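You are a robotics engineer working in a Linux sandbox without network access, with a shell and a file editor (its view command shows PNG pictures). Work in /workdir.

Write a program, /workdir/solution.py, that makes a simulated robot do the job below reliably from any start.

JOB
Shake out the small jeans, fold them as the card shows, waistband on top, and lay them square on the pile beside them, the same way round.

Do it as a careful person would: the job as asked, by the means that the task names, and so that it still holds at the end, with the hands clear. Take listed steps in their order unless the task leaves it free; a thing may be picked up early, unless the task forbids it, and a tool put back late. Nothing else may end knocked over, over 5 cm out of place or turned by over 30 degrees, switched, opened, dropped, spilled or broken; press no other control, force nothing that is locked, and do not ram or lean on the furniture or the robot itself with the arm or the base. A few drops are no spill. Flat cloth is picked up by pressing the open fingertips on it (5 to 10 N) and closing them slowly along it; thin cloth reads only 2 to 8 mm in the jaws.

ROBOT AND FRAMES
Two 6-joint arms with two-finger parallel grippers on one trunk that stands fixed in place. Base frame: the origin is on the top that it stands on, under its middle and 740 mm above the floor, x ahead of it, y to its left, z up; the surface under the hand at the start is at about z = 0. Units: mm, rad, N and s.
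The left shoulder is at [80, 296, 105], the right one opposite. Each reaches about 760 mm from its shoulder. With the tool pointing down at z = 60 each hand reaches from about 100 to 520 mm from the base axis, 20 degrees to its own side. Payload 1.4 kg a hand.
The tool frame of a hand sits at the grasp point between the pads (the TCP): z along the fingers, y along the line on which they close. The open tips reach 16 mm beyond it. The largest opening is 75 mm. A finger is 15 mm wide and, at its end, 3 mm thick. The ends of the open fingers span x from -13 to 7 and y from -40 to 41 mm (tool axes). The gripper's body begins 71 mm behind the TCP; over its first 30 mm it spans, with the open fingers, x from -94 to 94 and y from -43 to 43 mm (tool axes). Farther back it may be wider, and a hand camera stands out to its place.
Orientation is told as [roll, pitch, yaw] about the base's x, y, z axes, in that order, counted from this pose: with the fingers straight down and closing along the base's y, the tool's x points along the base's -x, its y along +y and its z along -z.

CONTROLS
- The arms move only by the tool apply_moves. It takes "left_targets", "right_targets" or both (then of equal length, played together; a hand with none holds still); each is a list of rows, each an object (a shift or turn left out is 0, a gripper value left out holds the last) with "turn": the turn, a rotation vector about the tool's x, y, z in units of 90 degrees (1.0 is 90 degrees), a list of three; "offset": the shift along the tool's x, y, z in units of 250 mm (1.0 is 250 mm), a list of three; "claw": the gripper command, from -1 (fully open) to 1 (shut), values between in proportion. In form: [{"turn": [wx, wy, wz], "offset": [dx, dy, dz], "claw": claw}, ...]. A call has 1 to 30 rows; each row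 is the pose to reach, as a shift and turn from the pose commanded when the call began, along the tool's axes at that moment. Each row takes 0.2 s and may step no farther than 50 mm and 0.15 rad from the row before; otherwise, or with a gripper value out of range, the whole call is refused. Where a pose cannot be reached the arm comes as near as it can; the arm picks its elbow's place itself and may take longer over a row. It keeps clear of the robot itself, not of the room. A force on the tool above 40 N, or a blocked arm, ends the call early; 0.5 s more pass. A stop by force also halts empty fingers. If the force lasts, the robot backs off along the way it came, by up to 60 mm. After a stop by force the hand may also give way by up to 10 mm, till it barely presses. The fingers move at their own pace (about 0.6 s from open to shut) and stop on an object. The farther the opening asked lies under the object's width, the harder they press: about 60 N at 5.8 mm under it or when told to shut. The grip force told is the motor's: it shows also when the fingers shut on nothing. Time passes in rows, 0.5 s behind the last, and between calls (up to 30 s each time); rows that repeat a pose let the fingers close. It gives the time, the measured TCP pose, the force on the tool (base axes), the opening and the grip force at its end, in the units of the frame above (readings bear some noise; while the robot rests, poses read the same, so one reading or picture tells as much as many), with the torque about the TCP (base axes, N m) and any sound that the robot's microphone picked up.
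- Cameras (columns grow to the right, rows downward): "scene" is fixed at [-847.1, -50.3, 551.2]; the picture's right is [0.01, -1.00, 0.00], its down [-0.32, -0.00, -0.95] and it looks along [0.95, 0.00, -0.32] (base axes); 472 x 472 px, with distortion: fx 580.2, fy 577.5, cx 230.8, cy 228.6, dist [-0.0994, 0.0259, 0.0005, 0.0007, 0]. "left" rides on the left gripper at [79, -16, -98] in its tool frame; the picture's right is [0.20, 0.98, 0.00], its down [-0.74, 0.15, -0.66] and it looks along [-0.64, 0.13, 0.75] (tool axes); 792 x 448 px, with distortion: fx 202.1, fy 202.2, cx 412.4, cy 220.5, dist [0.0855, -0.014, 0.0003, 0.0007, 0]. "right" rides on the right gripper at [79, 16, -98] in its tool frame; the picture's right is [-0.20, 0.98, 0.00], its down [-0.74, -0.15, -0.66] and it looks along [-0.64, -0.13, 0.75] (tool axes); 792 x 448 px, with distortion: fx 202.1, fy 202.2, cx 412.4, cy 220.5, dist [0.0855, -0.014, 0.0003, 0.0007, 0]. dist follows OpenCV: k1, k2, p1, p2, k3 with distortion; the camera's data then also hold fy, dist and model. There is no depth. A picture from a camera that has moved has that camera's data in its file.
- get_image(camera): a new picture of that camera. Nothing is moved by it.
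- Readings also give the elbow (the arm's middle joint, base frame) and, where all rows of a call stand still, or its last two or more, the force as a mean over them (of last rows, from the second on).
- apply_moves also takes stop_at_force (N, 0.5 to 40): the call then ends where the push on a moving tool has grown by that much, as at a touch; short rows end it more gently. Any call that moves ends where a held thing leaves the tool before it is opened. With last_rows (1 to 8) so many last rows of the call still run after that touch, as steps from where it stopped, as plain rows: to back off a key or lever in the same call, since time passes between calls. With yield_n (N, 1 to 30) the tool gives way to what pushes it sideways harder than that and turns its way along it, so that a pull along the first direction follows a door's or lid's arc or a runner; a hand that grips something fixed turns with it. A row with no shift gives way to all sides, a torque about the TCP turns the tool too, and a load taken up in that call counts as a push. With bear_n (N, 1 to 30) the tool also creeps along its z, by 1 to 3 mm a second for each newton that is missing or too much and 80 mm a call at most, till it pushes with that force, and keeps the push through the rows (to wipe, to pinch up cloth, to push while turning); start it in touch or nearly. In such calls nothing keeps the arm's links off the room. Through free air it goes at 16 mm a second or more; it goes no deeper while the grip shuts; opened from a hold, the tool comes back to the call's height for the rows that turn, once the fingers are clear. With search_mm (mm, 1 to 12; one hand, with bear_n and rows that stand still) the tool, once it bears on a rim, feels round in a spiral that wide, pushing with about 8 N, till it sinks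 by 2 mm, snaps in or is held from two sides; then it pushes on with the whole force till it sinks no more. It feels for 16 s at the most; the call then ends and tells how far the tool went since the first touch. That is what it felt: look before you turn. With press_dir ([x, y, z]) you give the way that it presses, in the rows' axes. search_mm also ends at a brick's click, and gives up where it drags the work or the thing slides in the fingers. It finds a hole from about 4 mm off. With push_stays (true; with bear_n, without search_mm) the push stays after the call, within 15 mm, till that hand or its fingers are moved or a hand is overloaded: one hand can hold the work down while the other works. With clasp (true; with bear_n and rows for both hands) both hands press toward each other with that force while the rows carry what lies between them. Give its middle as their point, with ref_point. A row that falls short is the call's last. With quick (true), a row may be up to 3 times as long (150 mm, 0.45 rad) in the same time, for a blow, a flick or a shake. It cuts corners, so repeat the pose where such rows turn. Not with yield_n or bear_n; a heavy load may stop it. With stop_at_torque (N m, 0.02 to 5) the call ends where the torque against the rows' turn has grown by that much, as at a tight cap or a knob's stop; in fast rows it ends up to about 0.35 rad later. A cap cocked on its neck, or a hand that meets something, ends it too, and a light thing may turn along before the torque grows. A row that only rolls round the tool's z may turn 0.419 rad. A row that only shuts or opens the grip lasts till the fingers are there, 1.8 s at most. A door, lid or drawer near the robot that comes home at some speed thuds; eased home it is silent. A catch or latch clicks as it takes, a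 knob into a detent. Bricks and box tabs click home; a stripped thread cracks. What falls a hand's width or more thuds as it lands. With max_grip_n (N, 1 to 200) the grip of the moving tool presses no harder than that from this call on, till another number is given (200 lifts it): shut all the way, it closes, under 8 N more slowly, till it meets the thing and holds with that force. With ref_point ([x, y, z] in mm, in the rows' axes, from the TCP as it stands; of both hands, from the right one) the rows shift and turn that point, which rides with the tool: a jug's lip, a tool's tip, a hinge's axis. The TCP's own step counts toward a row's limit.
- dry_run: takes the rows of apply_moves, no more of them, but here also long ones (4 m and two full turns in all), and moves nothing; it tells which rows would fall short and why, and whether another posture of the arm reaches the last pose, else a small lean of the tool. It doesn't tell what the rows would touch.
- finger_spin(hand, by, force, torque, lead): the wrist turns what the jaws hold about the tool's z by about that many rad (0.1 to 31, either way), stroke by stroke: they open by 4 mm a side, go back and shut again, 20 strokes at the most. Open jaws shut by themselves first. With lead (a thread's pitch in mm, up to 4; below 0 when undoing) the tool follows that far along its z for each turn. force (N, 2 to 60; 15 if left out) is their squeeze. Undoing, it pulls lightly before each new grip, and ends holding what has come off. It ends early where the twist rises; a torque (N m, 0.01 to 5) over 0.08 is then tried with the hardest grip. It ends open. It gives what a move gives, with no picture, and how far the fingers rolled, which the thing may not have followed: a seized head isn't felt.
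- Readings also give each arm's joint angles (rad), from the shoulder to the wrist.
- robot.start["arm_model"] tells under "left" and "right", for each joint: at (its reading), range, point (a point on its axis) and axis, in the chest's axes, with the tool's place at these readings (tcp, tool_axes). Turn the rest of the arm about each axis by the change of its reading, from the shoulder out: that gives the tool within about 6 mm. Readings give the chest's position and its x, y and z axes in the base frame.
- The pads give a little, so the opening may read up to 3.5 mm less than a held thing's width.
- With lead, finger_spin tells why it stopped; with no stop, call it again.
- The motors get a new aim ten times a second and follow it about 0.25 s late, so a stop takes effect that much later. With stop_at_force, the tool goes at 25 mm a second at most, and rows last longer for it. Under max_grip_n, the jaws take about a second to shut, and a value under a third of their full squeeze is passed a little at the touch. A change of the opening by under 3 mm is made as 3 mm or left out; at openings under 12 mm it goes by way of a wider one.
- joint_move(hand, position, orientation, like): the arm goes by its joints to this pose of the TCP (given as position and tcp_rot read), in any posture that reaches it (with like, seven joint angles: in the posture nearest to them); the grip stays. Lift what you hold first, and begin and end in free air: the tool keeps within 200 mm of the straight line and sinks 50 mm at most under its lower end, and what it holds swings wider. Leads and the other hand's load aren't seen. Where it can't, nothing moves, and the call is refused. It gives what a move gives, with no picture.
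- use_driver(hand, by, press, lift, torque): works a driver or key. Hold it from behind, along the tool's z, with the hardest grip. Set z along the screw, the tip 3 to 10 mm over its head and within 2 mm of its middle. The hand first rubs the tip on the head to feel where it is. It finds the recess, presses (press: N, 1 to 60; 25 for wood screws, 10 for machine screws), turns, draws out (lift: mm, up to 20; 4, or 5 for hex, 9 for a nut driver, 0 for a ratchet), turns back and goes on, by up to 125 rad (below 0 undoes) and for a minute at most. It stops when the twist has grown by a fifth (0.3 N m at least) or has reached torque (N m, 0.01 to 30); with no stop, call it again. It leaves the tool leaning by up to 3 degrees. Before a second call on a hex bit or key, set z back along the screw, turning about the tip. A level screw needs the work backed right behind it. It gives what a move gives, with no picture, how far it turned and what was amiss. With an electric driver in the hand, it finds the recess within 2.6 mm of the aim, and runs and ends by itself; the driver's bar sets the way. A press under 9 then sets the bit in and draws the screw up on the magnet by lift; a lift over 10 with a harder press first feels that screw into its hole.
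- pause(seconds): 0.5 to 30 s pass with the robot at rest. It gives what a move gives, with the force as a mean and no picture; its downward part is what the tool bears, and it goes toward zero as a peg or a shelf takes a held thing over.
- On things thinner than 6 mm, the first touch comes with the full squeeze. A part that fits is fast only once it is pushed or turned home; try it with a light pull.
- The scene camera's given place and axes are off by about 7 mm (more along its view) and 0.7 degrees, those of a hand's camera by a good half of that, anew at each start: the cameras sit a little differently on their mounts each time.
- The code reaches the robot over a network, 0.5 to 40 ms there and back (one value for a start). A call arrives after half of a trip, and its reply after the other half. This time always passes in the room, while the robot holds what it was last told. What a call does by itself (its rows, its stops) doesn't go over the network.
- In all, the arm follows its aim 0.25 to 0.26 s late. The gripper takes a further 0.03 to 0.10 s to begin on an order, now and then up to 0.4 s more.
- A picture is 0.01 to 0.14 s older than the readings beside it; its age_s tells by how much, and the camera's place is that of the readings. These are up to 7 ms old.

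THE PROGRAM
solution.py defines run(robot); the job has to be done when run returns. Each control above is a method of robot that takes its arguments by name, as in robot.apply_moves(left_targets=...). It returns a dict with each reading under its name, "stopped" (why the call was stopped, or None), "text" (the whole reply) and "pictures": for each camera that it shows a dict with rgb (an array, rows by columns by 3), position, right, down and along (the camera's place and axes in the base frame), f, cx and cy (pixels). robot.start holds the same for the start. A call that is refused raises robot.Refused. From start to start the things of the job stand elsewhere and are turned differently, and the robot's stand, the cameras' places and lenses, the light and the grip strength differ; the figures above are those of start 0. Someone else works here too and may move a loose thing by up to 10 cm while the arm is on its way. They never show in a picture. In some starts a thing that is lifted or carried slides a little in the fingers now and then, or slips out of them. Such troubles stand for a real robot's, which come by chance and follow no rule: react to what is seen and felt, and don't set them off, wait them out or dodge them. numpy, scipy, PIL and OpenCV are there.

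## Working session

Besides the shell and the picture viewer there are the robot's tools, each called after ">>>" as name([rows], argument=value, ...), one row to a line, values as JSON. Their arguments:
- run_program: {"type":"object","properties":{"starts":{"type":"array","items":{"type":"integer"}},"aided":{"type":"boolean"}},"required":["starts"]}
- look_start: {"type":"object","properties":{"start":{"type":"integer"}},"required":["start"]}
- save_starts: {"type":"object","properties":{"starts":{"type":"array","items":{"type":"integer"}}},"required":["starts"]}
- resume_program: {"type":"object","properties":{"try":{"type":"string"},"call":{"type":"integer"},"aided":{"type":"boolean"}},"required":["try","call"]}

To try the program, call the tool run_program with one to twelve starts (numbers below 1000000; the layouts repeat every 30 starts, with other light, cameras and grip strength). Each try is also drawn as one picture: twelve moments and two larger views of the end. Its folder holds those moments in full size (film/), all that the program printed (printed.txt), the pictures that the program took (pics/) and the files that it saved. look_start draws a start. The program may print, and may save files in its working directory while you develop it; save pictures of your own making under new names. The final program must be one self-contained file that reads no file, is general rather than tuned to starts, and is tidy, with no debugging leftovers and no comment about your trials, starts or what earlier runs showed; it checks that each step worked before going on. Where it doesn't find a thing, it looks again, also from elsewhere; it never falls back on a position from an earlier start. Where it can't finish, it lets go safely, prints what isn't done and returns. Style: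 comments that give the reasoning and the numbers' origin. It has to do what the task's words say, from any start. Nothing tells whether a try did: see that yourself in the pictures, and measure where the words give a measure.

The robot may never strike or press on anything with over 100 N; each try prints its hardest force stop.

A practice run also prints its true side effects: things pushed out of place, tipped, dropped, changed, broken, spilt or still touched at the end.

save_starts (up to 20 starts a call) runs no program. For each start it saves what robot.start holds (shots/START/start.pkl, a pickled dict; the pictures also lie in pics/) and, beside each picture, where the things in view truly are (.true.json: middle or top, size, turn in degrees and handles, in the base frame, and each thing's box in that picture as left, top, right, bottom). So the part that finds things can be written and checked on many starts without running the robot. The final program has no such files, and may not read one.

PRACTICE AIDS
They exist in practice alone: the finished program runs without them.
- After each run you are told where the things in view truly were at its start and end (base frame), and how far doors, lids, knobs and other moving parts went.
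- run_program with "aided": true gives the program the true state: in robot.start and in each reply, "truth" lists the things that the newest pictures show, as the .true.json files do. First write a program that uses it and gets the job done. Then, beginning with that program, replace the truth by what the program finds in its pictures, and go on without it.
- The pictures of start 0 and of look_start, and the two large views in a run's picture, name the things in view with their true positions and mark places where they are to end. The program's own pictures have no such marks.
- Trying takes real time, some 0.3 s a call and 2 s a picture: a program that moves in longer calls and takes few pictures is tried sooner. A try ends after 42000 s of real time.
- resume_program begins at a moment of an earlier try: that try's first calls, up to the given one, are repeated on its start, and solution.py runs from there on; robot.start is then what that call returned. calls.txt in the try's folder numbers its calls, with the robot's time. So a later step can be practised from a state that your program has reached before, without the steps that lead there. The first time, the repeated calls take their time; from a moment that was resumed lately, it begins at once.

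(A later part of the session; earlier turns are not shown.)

```bash
cd /workdir && ls && wc -l fin/*
```

```text
__pycache__
dev
fin
pics
runs
shots
solution.py
start0
tmp
  188 fin/a_arms.py
  165 fin/b_plan.py
  106 fin/c_move.py
  188 fin/d_cam.py
  132 fin/e_find.py
   80 fin/f_grip.py
  288 fin/g_steps.py
 1147 total
```

```bash
cd /workdir && cat fin/g_steps.py
```

```text
# ------------------------------------------------------------------ step 1: looking round
# Postures (see Q_LOW) from which the cameras see the table from 40 cm up, well over the card. They differ in
# every wrist joint, as the calibration needs. The right hand's second one looks down on the table's right end.
RIGHT_VIEWS = [(-0.35, -0.4, 0, -0.22, -0.25, 1.9), (-0.67, 0.48, -0.82, -0.52, -0.63, 1.45),
               (0.19, -0.37, 0.19, -0.15, -0.62, 0.25), (0.5, -0.4, 0, -0.22, -0.25, 1.9)]
LEFT_VIEWS = [(-0.6, -0.4, 0, -0.22, 0.25, -1.9), (-1.15, -0.4, 0, -0.22, 0.25, -1.9),
              (-1.2, -0.37, 0.19, -0.15, 0.62, -0.25), (-1.25, -0.45, 0, -0.22, -0.25, 1.9)]
LEFT_RAISED = np.array([-0.05, -0.45, -0.2, -0.2, 0, -0.2])
LEFT_WATCHING = (-1.05, -0.57, -0.01, -0.29, 0.05, 2.0)         # beside the card, out of the hanging jeans' way


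def leave_wall(left):
    """The left hand starts between the wall and the card's end: it backs out, wrist first, before it rises."""
    out = left.reach(left.tip + TABLE.at(-80, -20, 20), wrist_angles(left.joints) - [0.15, 0, 0])
    try:
        left.follow([np.clip(out, Q_LOW, Q_HIGH), LEFT_RAISED])
    except Trouble:     # it brushed the wall
        left.follow([left.shifted(left.joints, TABLE.at(-30, -40, 20)), LEFT_RAISED])


def calibrated_views(arm, views, known=()):
    pics = [arm.first_picture]
    for nudge in (0.0, 0.1):
        for view in views:
            arm.go(np.array(view) + nudge * np.array([1, 0, -1, 0, 1, 0]))
            pics.append(arm.picture())
        fitted = calibrate(arm, pics, known)
        if fitted is not None:
            return fitted[1:]
    raise Trouble("the %s hand's camera could not be calibrated" % arm.side)


def survey(left, right):
    """Calibrate both hands and find the card and the pile. Returns the points of the heap."""
    room = right.room
    leave_wall(left)
    near = calibrated_views(right, RIGHT_VIEWS)
    right.go(RIGHT_VIEWS[0])
    pics = near + calibrated_views(left, LEFT_VIEWS, near)
    room.card = find_card(pics) or look_for(right, TABLE.area((150, 600), (250, 350), 130),
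                                            lambda pic: find_card(pics + [pic]), "the card")
    left.go(LEFT_WATCHING)

    def sort_out(pic):
        pieces = cloth_in(room, near + [pic])
        if len(pieces) > 1:
            place = pieces[0].mean(0)
            room.pile = find_pile(room, pic, place, pile_top(near, place))
        return max(pieces[1:], key=len) if room.pile else None

    heap = sort_out(near.pop(1))
    return look_for(right, TABLE.area((300, 800), (-150, 150), 0), sort_out, "the pile") if heap is None else heap


def look_at_jeans(arm, points):
    """A new chart of the jeans that were last seen at these points, and their points now."""
    def find(pic):
        chart = Chart(pic, 8.0)
        pieces = [p for p in patches(arm.room, chart.denim) if np.median(arm.room.pile_gap(p)) > 30]
        return (chart, max(pieces, key=len)) if pieces else None

    middle, long, wide = box(points)
    return look_for(arm, middle.area((-long / 2, long / 2), (-wide / 2, wide / 2), 10), find, "the pair of jeans")


# ------------------------------------------------------------------ step 2: shaking out
def hanging(x, y, z, towards, rise, weights=(3, 1, 1), slack=6):
    """A knot in the table's axes for the hand that holds one corner, with the jaws one over the other."""
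    return Knot(TABLE.at(x, y, z), TABLE.pointing(towards, rise, 90), weights, slack)


ALOFT = hanging(140, 85, 670, 95, 10, 2)        # by a corner, the jeans hang 625 mm long


def peel_end(arm, axes):
    return axes.at(-265, 71)


def peel(arm, heap):
    """One leg lies folded across the waistband: take it by its tip and lay it back along the other.

    Returns where the band's corner should then lie. The distances are those of jeans dropped in this way.
    """
    for _ in range(3):
        chart, heap = look_at_jeans(arm, heap)
        axes = heap_axes(heap)
        tip = Frame(outermost(heap, 0.41 * axes.x - 0.91 * axes.y, 6), axes.angle)
        over, end = axes.at(42, 18), peel_end(arm, axes)
        swing = np.clip(np.degrees(bearing(end - arm.base) - bearing(over - arm.base)), -70, 70)
        back = [Knot(place + z * UP, axes.closing(k * swing), (0.6, 0.1, 0.2), slack) for place, z, k, slack in
                ((over, 300, 0, 10), ((over + end) / 2, 220, 0.5, 15), (end, 45, 1, 10), (end, 130, 1, 15))]
        way = pinch(arm, Grip(tip.moved(-40, 53), 6, FULL_OPEN, 0, 0, FULL_OPEN, 7, np.eye(3)), chart, back)
        if way is not None and arm.width > 1.5:
            arm.follow(way[:-1], 40)
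            let_go(arm, way[-1:], 50, 45)
            return axes.moved(-22, -80, -10)
        if way is not None:
            let_go(arm, way[:2], 50)
    raise Trouble("the upper leg could not be gripped")


def take_corner(arm, corner):
    """Nip the waistband's free corner, where it is folded at the side seam, and hang the jeans from it."""
    def find(pic):
        chart = Chart(pic, 8.0)
        found = find_corner(patch_near(arm.room, chart, corner.origin), corner, (15, 85), 15, 35)
        return found and (chart, found)

    for bite in (18, 21, 24):       # a deeper bite holds more surely, but puckers the band
        chart, corner = look_for(arm, corner.area((-40, 180), (-30, 90), 5), find, "the waistband")
        turn = np.degrees(corner.angle - TABLE.angle)
        up = [hanging(*TABLE.of(corner.origin + k * (ALOFT.tip - corner.origin)), z, towards, rise, 0.4, 11)
              for k, z, towards, rise in ((0.25, 178, turn, -65), (0.65, 455, (turn + 95) / 2, -15))]
        way = pinch(arm, Grip(corner.moved(bite, 14, 180), 4, bite + 24, 1.5, 15, 5.6, 6, HALF_TURN), chart, up + [ALOFT])
        if way is not None and arm.width > 1.5:
            return arm.follow(way)
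        if way is not None:
            let_go(arm, way[:2], 40)
    raise Trouble("the waistband could not be gripped")


# ------------------------------------------------------------------ step 3: leg on leg
# The jeans are drawn along the table till the band's lower corner meets it, and the band is then laid towards the robot.
LAYS = [[(200, 95, 480, 80, -10), (320, 105, 330, 70, -50), (430, 105, 200, 90, -85), (445, 25, 160, 90, -70),
         (452, -55, 90, 90, -55), (462, -133, 22, 90, -50)]] * 3


def free_corner(room, pic):
    """The band's far corner after a lay, unless it is tucked under: then the outline is blunt there."""
    points = patch_near(room, Chart(pic, 9.0), TABLE.at(350, 0))
    points = points[TABLE.of(points)[0] > 330]
    if len(points):
        corner = outermost(points, TABLE.moved(0, 0, 50).x, 2)
        return corner if opening_angle(points, corner) < 105 else None


def spread(arm):
    """Shake the jeans and lay their waist out flat, keeping hold. Returns the place of the band's other corner."""
    for lay in LAYS:
        shake(arm)
        way = arm.plan([hanging(*k, 0.5, 11) for k in lay[:2]] + [hanging(*k) for k in lay[2:-1]]
                       + [hanging(*lay[-1], (10, 2, 2), 3)])
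        arm.play(arm.paced(way[:3], 42))
        arm.follow(way[3:], 32)
        check_hold(arm)
        corner = free_corner(arm.room, arm.other.picture())
        if corner is not None:
            return corner
        arm.follow(arm.plan([hanging(430, -20, 250, 90, -50, 0.5, 10), hanging(300, 60, 480, 85, -10, 0.5, 10), ALOFT]))
    raise Trouble("the waist would not lie flat")


def join_corners(arm, corner, then):
    """Lay the held corner on the other one and grip both. Returns the way on through the knots then.

    Let go, the fold would spring back. So one finger keeps it pinned while the other reaches past the lower corner.
    """
    def grip_at(place):
        return Grip(Frame(place + TABLE.at(-14, -21), TABLE.angle + np.radians(105)), 8, 46, 6, 22, 11, 6, np.eye(3))

    def sighted(place):
        chart = Chart(arm.picture(), 9.0)
        points = Chart.POINTS[ndimage.binary_opening(chart.denim & (chart.light > 0.2), iterations=2)]
        points, outward = points[length(points - place) < 55], TABLE.moved(0, 0, 37).x
        return outermost(points, outward, 3) + 4 * outward if len(points) > 30 else place

    # As the band is folded over, the lower corner rolls outward by some 30 mm: look at it twice on the way.
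    start, corner = arm.here.tip * [1, 1, 0], corner + TABLE.at(0, 25)
    for arc in (((0.15, 75, -25, (8, 0.3, 0.3), 5), (0.55, 105, 0, (8, 0.3, 0.3), 5)),
                ((0.8, 85, 0, (8, 0.3, 0.3), 4), (0.97, 55, 0, (20, 2, 2), 2))):
        spot = grip_at(corner).spot
        arm.follow(arm.plan([Knot(start + k * (spot.origin - start) + z * UP, spot.closing(-10 * (k < 0.7), -tilt), *how)
                             for k, z, tilt, *how in arc]), 30)
        corner = sighted(corner)
    grip = grip_at(corner)
    wide = np.r_[np.arange(16, grip.opening - 3, 9.0), grip.opening]
    reach = [(w, jaws(grip, w - 3, tilt=tilt)) for w, tilt in zip(wide, np.linspace(-3, -9, len(wide)))]
    reach += [(grip.opening, jaws(grip, grip.opening, tilt=tilt)) for tilt in (0, None)]
    openings, knots = zip(*reach, *closing(grip))
    q = steer(arm, [jaws(grip, 4, tilt=0), *knots], arm.aim)
    above = arm.shifted(q[0], 24 * UP)
    arm.play(arm.paced([above], 20) + [above])
    q = q[1:] + touch_down(arm, q[0], grip.force)
    stroke(arm, q[:len(reach)], openings, grip.force)
    stroke(arm, q[len(reach):], openings[len(reach):], grip.force)
    check_hold(arm)
    return plan(arm, lifting(grip) + [Knot(grip.spot.at(0, 30, 150), AWAY, 0.5, 8)] + then, arm.joints)


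AWAY = TABLE.closing(95, -15) @ turn_about(1, np.radians(-27))


# ------------------------------------------------------------------ step 4: the first fold of three
def lane_in(room):
    """Axes for drawing the jeans out: from beside the mast, past the card, to where the fold will lie, short of the pile."""
    u = min(TABLE.of(room.pile.middle.origin)[0] - 163, 526)
    clear = -room.card.foot.of(TABLE.at(u - 226, 0))[1]
    start, band = TABLE.at(u - 510, 150), TABLE.at(u - 226, np.clip(clear - 100, 78, 111))
    return Frame(band, bearing(band - start)).moved(226, 0)


def holding(frame, x, y, z, towards, rise, roll=0, weights=(1, 3, 1), slack=3):
    """A knot for the hand that holds both corners."""
    return Knot(frame.at(x, y, z), frame.pointing(towards, rise, roll), weights, slack)


def drawing_out(lane):
    return [holding(lane, x, 0, z, towards, rise) for x, z, towards, rise in DRAG]


DRAG = [(-510, 665, 160, 28), (-410, 615, 150, 20), (-310, 578, 140, 15), (-200, 500, 120, 10), (-80, 400, 90, 8),
        (20, 305, 90, 5), (60, 240, 90, 0)]
FOLD_BACK = [(515, 100, 175, 0, 0), (435, 100, 185, 0, -10), (345, 105, 150, -5, -45), (255, 110, 105, -20, -75),
             (195, 110, 75, -28, -90), (198, 75, 50, -35, -90), (200, 45, 38, -40, -90)]


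def find_legs(room, pic, lane):
    """The corner of the hems at the side seam, as axes along the legs."""
    points = patch_near(room, Chart(pic, 6.0), lane.at(-300, -45))
    x, y = lane.of(points)
    if len(points):
        hem = np.percentile(x, 0.5)
        return find_corner(points, lane.moved(hem, np.percentile(y[x < hem + 200], 5)), (20, 200), 100, 45)


def fold_waist_back(arm, lane):
    """Draw the hanging jeans out along the lane, hems first, and lay the waist back over the legs."""
    way = arm.plan(drawing_out(lane))
    arm.play([way[0][-1]] * 2)
    trim = arm.settle(1)
    arm.follow(way[1:], 36, (trim, 0.5 * trim))
    check_hold(arm)
    legs = find_legs(arm.room, arm.other.picture(), lane)
    if legs is None:
        raise Trouble("the legs did not lie straight")
    way = arm.plan([holding(legs, x, y, z, 90, rise, roll, *(((1, 3, 1), 3) if z > 70 else (3, 1.5)))
                    for x, y, z, rise, roll in FOLD_BACK])
    arm.follow(way[:-2], 32, (0.5 * trim, 0.2 * trim))
    arm.follow(way[-2:], 25, (0.2 * trim, 0.15 * trim))
    let_go(arm, arm.plan(backing_off(arm.here)), 32)
    return legs


# ------------------------------------------------------------------ step 5: the second fold, onto the pile
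LEAN = turn_about(1, np.radians(-30))       # the wrist stays nearer the robot, and so the hand reaches the pile
ONTO_PILE = [(-120, 245, 0), (-105, 185, 15), (-40, 135, 25), (35, 95, 40), (80, 55, 55), (98, 22, 60)]


def look_at_pile(arm):
    room = arm.room
    pile = room.pile
    return look_for(arm, pile.middle.area((-150, 150), (-125, 125), pile.top),
                    lambda pic: find_pile(room, pic, pile.middle.origin, pile.top), "the pile")


def lay_on_pile(arm, legs):
    """Pinch the band with the legs under it, and lay the packet on the pile, fold first; the hems tuck under."""
    room = arm.room
    pile = room.pile = look_at_pile(arm)
    for _ in range(3):
        chart, points = look_at_jeans(arm, legs.area((0, 420), (0, 170), 0))
        spot = legs.moved(222, 85, 180)
        turn = (np.degrees(pile.middle.angle - spot.angle) + 180) % 360 - 180
        knots = [Knot(spot.at(x, 0, z), spot.closing(k * turn, -tilt) @ LEAN, weights, 6) for x, z, k, tilt, weights in
                 ((-47, 130, 0, 20, (1, 4, 1)), (-142, 225, 0.15, 0, (1, 4, 1)), (-222, 325, 0.5, 0, (0.3, 2, 0.3)))]
        knots += [Knot(pile.middle.at(x, 12, pile.top + 8 + z), pile.middle.closing(0, -tilt) @ LEAN,
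                       *(((1, 4, 1), 2) if z > 60 else (3, 1.5))) for x, z, tilt in ONTO_PILE]
        way = pinch(arm, Grip(spot, 20, FULL_OPEN, 12, 15, 22, 9, LEAN), chart, knots + backing_off(knots[-1]))
        if way is not None and arm.width > 9:
            arm.follow(way[:6], 32)
            check_hold(arm)
            arm.follow(way[6:-3], 24, (arm.settle(1), 0.0))
            return let_go(arm, way[-3:], 42, 25)
        if way is not None:
            let_go(arm, way[:2], 60)
    raise Trouble("the folded jeans could not be gripped")


def run(robot):
    room = Room()
    left, right = Arm(robot, room, "left"), Arm(robot, room, "right")
    left.other, right.other = right, left
    take_corner(right, peel(right, survey(left, right)))
    lane = lane_in(room)
    up = [holding(lane, -80, 0, 400, 75, -10, 0, 0.5, 12), holding(lane, -200, 0, 620, 95, 22, 0, 0.5, 10)]
    right.follow(join_corners(right, spread(right), up + drawing_out(lane)[:1]))
    shake(right)
    lay_on_pile(right, fold_waist_back(right, lane))
```

```bash
cd /workdir && cat fin/e_find.py fin/f_grip.py
```

```text
# ------------------------------------------------------------------ finding things
def agreement(pics, points, contrast):
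    """How well pictures from different places agree on the marks at a grid of points; only a true surface scores."""
    marks = []
    for pic in pics:
        rgb, seen = sampled(pic, points)
        light = np.log(rgb[..., 0] + 10)
        spots = cv2.GaussianBlur(light, (0, 0), 0.8) - cv2.GaussianBlur(light, (0, 0), 2.0)
        marks.append(np.tanh(spots / contrast) * ndimage.binary_erosion(seen, iterations=4, border_value=1))
    return np.sum(marks, 0) ** 2 - np.square(marks).sum(0)


def find_card(pics):
    """The card: the leaning plane on which the pictures agree about its print."""
    def columns(foot, cell):
        x, s = np.meshgrid(np.arange(-400, 400, cell), np.arange(0, CARD_TOP / np.cos(CARD_LEAN), cell))
        return x[0], agreement(pics, foot.at(x, s * np.sin(CARD_LEAN), s * np.cos(CARD_LEAN)), 0.15).sum(0)

    foot = TABLE.moved(380, 240)        # the middle of the back of the table
    for cell, step, n in ((8.0, 16.0, 6), (4.0, 5.0, 2)):
        feet = [foot.moved(0, i * step, j * step / 4.4) for i in range(-n, n + 1) for j in range(-n, n + 1)]
        foot = max(feet, key=lambda f: columns(f, cell)[1].sum())
    x, score = columns(foot, cell)
    first, last = (x[np.argmax(np.cumsum(score) > share * score.sum())] for share in (0.06, 0.94))
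    if 280 < last - first < 460:        # the print fills most of its width, but is not quite centred
        return Card(foot.moved((first + last) / 2 + 15, 0), CARD_HALF + 20)


def patches(room, denim):
    """The points of each piece of denim that lies in front of the card, whose print is blue too."""
    denim = denim & (room.card.foot.of(Chart.POINTS)[1] < 20) & (length(Chart.POINTS) > MAST_FOOT)
    labels, n = ndimage.label(ndimage.binary_fill_holes(ndimage.binary_opening(denim, iterations=2)))
    pieces = [Chart.POINTS[labels == k + 1] for k in range(n)]
    return [piece for piece in pieces if area(piece) > 12000]       # a third of a folded pair


def area(points):
    return len(points) * Chart.CELL ** 2


def patch_near(room, chart, place):
    """The piece of denim that lies nearest to a place; no points if there is none."""
    return min(patches(room, chart.denim), key=lambda piece: length(piece - place).min(), default=np.zeros((0, 3)))


def box(points):
    """The smallest rectangle round some points: axes at its middle with x along it, its length and its width."""
    middle, size, angle = cv2.minAreaRect(points[:, :2].astype(np.float32))
    return Frame(middle, np.radians(angle + 90 * (size[1] > size[0]))), max(size), min(size)


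def squareness(points):
    return area(points) / np.prod(box(points)[1:])


def cloth_in(room, pics):
    """The pieces of denim on which most of the pictures agree, the squarest first."""
    charts = [Chart(pic, 15.0) for pic in pics]
    agreed = 2 * np.sum([chart.denim for chart in charts], 0) > np.sum([chart.seen for chart in charts], 0)
    return sorted(patches(room, agreed & (TABLE.of(Chart.POINTS)[0] > 25)), key=squareness, reverse=True)


def find_pile(room, pic, near, top):
    """The pile that stands near a place, if its top lies at this height."""
    chart = Chart(pic, top)
    points = patch_near(room, chart, near)
    if not len(points):
        return None
    middle, long, wide = box(points)
    if abs(long - FOLDED_LENGTH) > 45 or abs(wide - FOLDED_WIDTH) > 50:
        return None
    # The least blue spots are the yellow stitches and the label, and they crowd at the waistband.
    x, y = middle.of(Chart.POINTS)
    inner = (abs(x) < long / 2 - 14) & (abs(y) < wide / 2 - 45)
    stitches = x[inner & (chart.blue < np.percentile(chart.blue[inner], 4))]
    return Pile(middle.moved(0, 0, 180 * (np.median(stitches) < 0)), long, wide, top)


def pile_top(pics, near):
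    """The height at which the pictures agree on the stitches of the top pair."""
    x, y = np.meshgrid(np.arange(-150, 150, 2.5), np.arange(-150, 150, 2.5))
    return max(np.arange(30, 130, 3.0), key=lambda z: agreement(pics, Frame(near, 0).at(x, y, z), 0.05).sum())


def heap_axes(points):
    """Axes at the middle of the heap, with x pointing away from the leg that trails out of it."""
    middle = points.mean(0)
    far = length(points - middle)
    leg = points[(far > far.max() - 110) & (length(points - points[far.argmax()]) < 180)]
    return Frame(middle, bearing(middle - leg.mean(0)))


def outermost(points, direction, depth):
    far = points @ direction
    return points[far > far.max() - depth].mean(0)


def find_corner(points, guess, span, depth, doubt):
    """A corner of cloth within doubt of a guess, as axes: x along its straight edge, y into the cloth.

    The edge is fitted over a span of x; the corner is where a strip of this depth along the edge ends.
    """
    marks = np.arange(*span, 5.0)
    for _ in range(2):
        x, y = guess.of(points)
        rim = np.array([y[(abs(y) < doubt) & (abs(x - m) < 2.5)].min(initial=doubt) for m in marks]) - Chart.CELL / 2
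        a, b = least_squares(lambda k: k[0] + k[1] * marks - rim, [np.median(rim), 0], loss="cauchy", f_scale=2.0).x
        straight = np.mean((abs(a + b * marks - rim) < 4) & (abs(rim) < doubt - 4))
        guess = guess.moved(0, a, np.degrees(np.arctan(b)))
        x, y = guess.of(points)
        strip = x[(y > 4) & (y < depth) & (abs(x) < doubt)]
        if len(strip) < 10:
            return None
        end = np.percentile(strip, 2)
        guess = guess.moved(end, 0)
    if straight > 0.6 and abs(end) < doubt / 2:
        return guess


def opening_angle(points, corner):
    """The angle of a corner in degrees, from how much of a ring round it is cloth."""
    far = length(points - corner)
    return 360 * area(points[(far > 20) & (far < 55)]) / (np.pi * (55 ** 2 - 20 ** 2))


def changed(before, after, place):
    """The share of the table round a place that one chart shows bare and the other well inside the cloth."""
    both = before.seen & after.seen & (length(Chart.POINTS - place) < 150)
    wide, now = (ndimage.binary_dilation(chart.denim | ~chart.seen, iterations=6) for chart in (before, after))
    return (both & ((after.denim & ~wide) | (before.denim & ~now))).sum() / (both.sum() + 1)


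# ------------------------------------------------------------------ gripping
# A way to pinch cloth off the table. One fingertip presses on it at the spot, at this height, and stays there. The
# other begins an opening away along the spot's x, lower by drop (tilting the tool by up to so many degrees), and
# sweeps the cloth in. The hand stands still once the jaws are a bunch apart. hand turns the tool about the grip.
Grip = namedtuple("Grip", "spot height opening drop tilt bunch force hand")


def jaws(grip, width, above=0.0, weights=100.0, slack=0.5, tilt=None):
    """The knot for a grip's jaws at this width."""
    if tilt is None:
        tilt = min(np.degrees(np.arcsin(min(grip.drop / width, 1.0))), grip.tilt)
    turn = grip.spot.closing(0, -tilt)
    return Knot(grip.spot.at(0, 0, grip.height + above) + turn[:, 1] * width / 2, turn @ grip.hand, weights, slack)


def closing(grip):
    """Openings and knots that shut a grip slowly; the fingers trail their order by 3 mm."""
    return [(w, jaws(grip, max(w + 3, grip.bunch))) for w in np.r_[np.arange(grip.opening - 8, 0, -8.0), 0.0, 0.0]]


def touch_down(arm, q, force):
    """From just above a posture, come down to it and press. Returns the trim found on the way."""
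    trim = arm.settle()
    arm.play([arm.shifted(q, 10 * UP) + trim, q + trim, arm.pressing(q + trim, force - 1)])
    return trim


def stroke(arm, postures, openings, force):
    """Work the jaws while the fingertips press. A slight wiggle keeps each row from waiting for the fingers."""
    rows = [(arm.pressing(arm.shifted(q, 0.7 * (-1) ** k * arm.pose_at(q)[1][:, 0]), force), opening)
            for k, (q, opening) in enumerate(zip(postures, openings))]
    try:
        arm.play(rows)
    except Trouble:     # cloth that gives way in the jaws can be taken for a lost hold; the width tells the truth
        arm.play(rows[-2:])


def lifting(grip):
    return [jaws(grip, grip.bunch, 5, 30, 1), jaws(grip, grip.bunch, 45, 5, 2)]


def pinch(arm, grip, chart, then):
    """Make a grip and return the way on, up and through the knots then; None if the cloth left its place in the chart."""
    down = [jaws(grip, grip.opening, *how) for how in ((85, (4, 1, 1), 4), (40, 20, 1), (0, 60, 1))]
    way = plan(arm, down + lifting(grip) + then)
    openings, knots = zip(*closing(grip))
    q = steer(arm, [jaws(grip, grip.opening), *knots], way[2][-1])
    arm.play(arm.way_to(way[0][-1], PEEK, 70.0))
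    if changed(chart, Chart(arm.picture(), 8.0), grip.spot.origin) > 0.08:
        return None
    arm.play([(way[1][-1], grip.opening)] + [arm.shifted(q[0], 22 * UP)] * 2)
    trim = touch_down(arm, q[0], grip.force)
    stroke(arm, q[1:] + trim, openings, grip.force)
    return way[3:]


def let_go(arm, way, opening, mm=30.0):
    """Ease off, open the jaws and leave along a way."""
    arm.play([(arm.shifted(arm.aim, 5 * UP), opening)] * 2 + arm.paced(way, mm))


def backing_off(knot):
    """Knots that draw the fingers out along themselves, so that they drag nothing, and then up."""
    tip, turn = knot.tip, knot.turn
    return [Knot(tip - back * turn[:, 2] + up * UP, turn, weights, slack)
            for back, up, weights, slack in ((20, 6, 3, 2), (55, 15, 3, 2), (55, 75, 0.3, 6))]


def check_hold(arm):
    if arm.width < 1.2:     # shut on nothing, the jaws read 0; one layer of denim reads 2
        raise Trouble("the jeans slipped out of the hand")


def shake(arm):
    """Two quick dips of a hand's breadth drop the creases out of what hangs from the hand."""
    high, low = arm.aim, arm.shifted(arm.aim, -70 * UP)
    arm.play([low, low, high, high] * 2 + [high] * 2, quick=True)
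    check_hold(arm)
```

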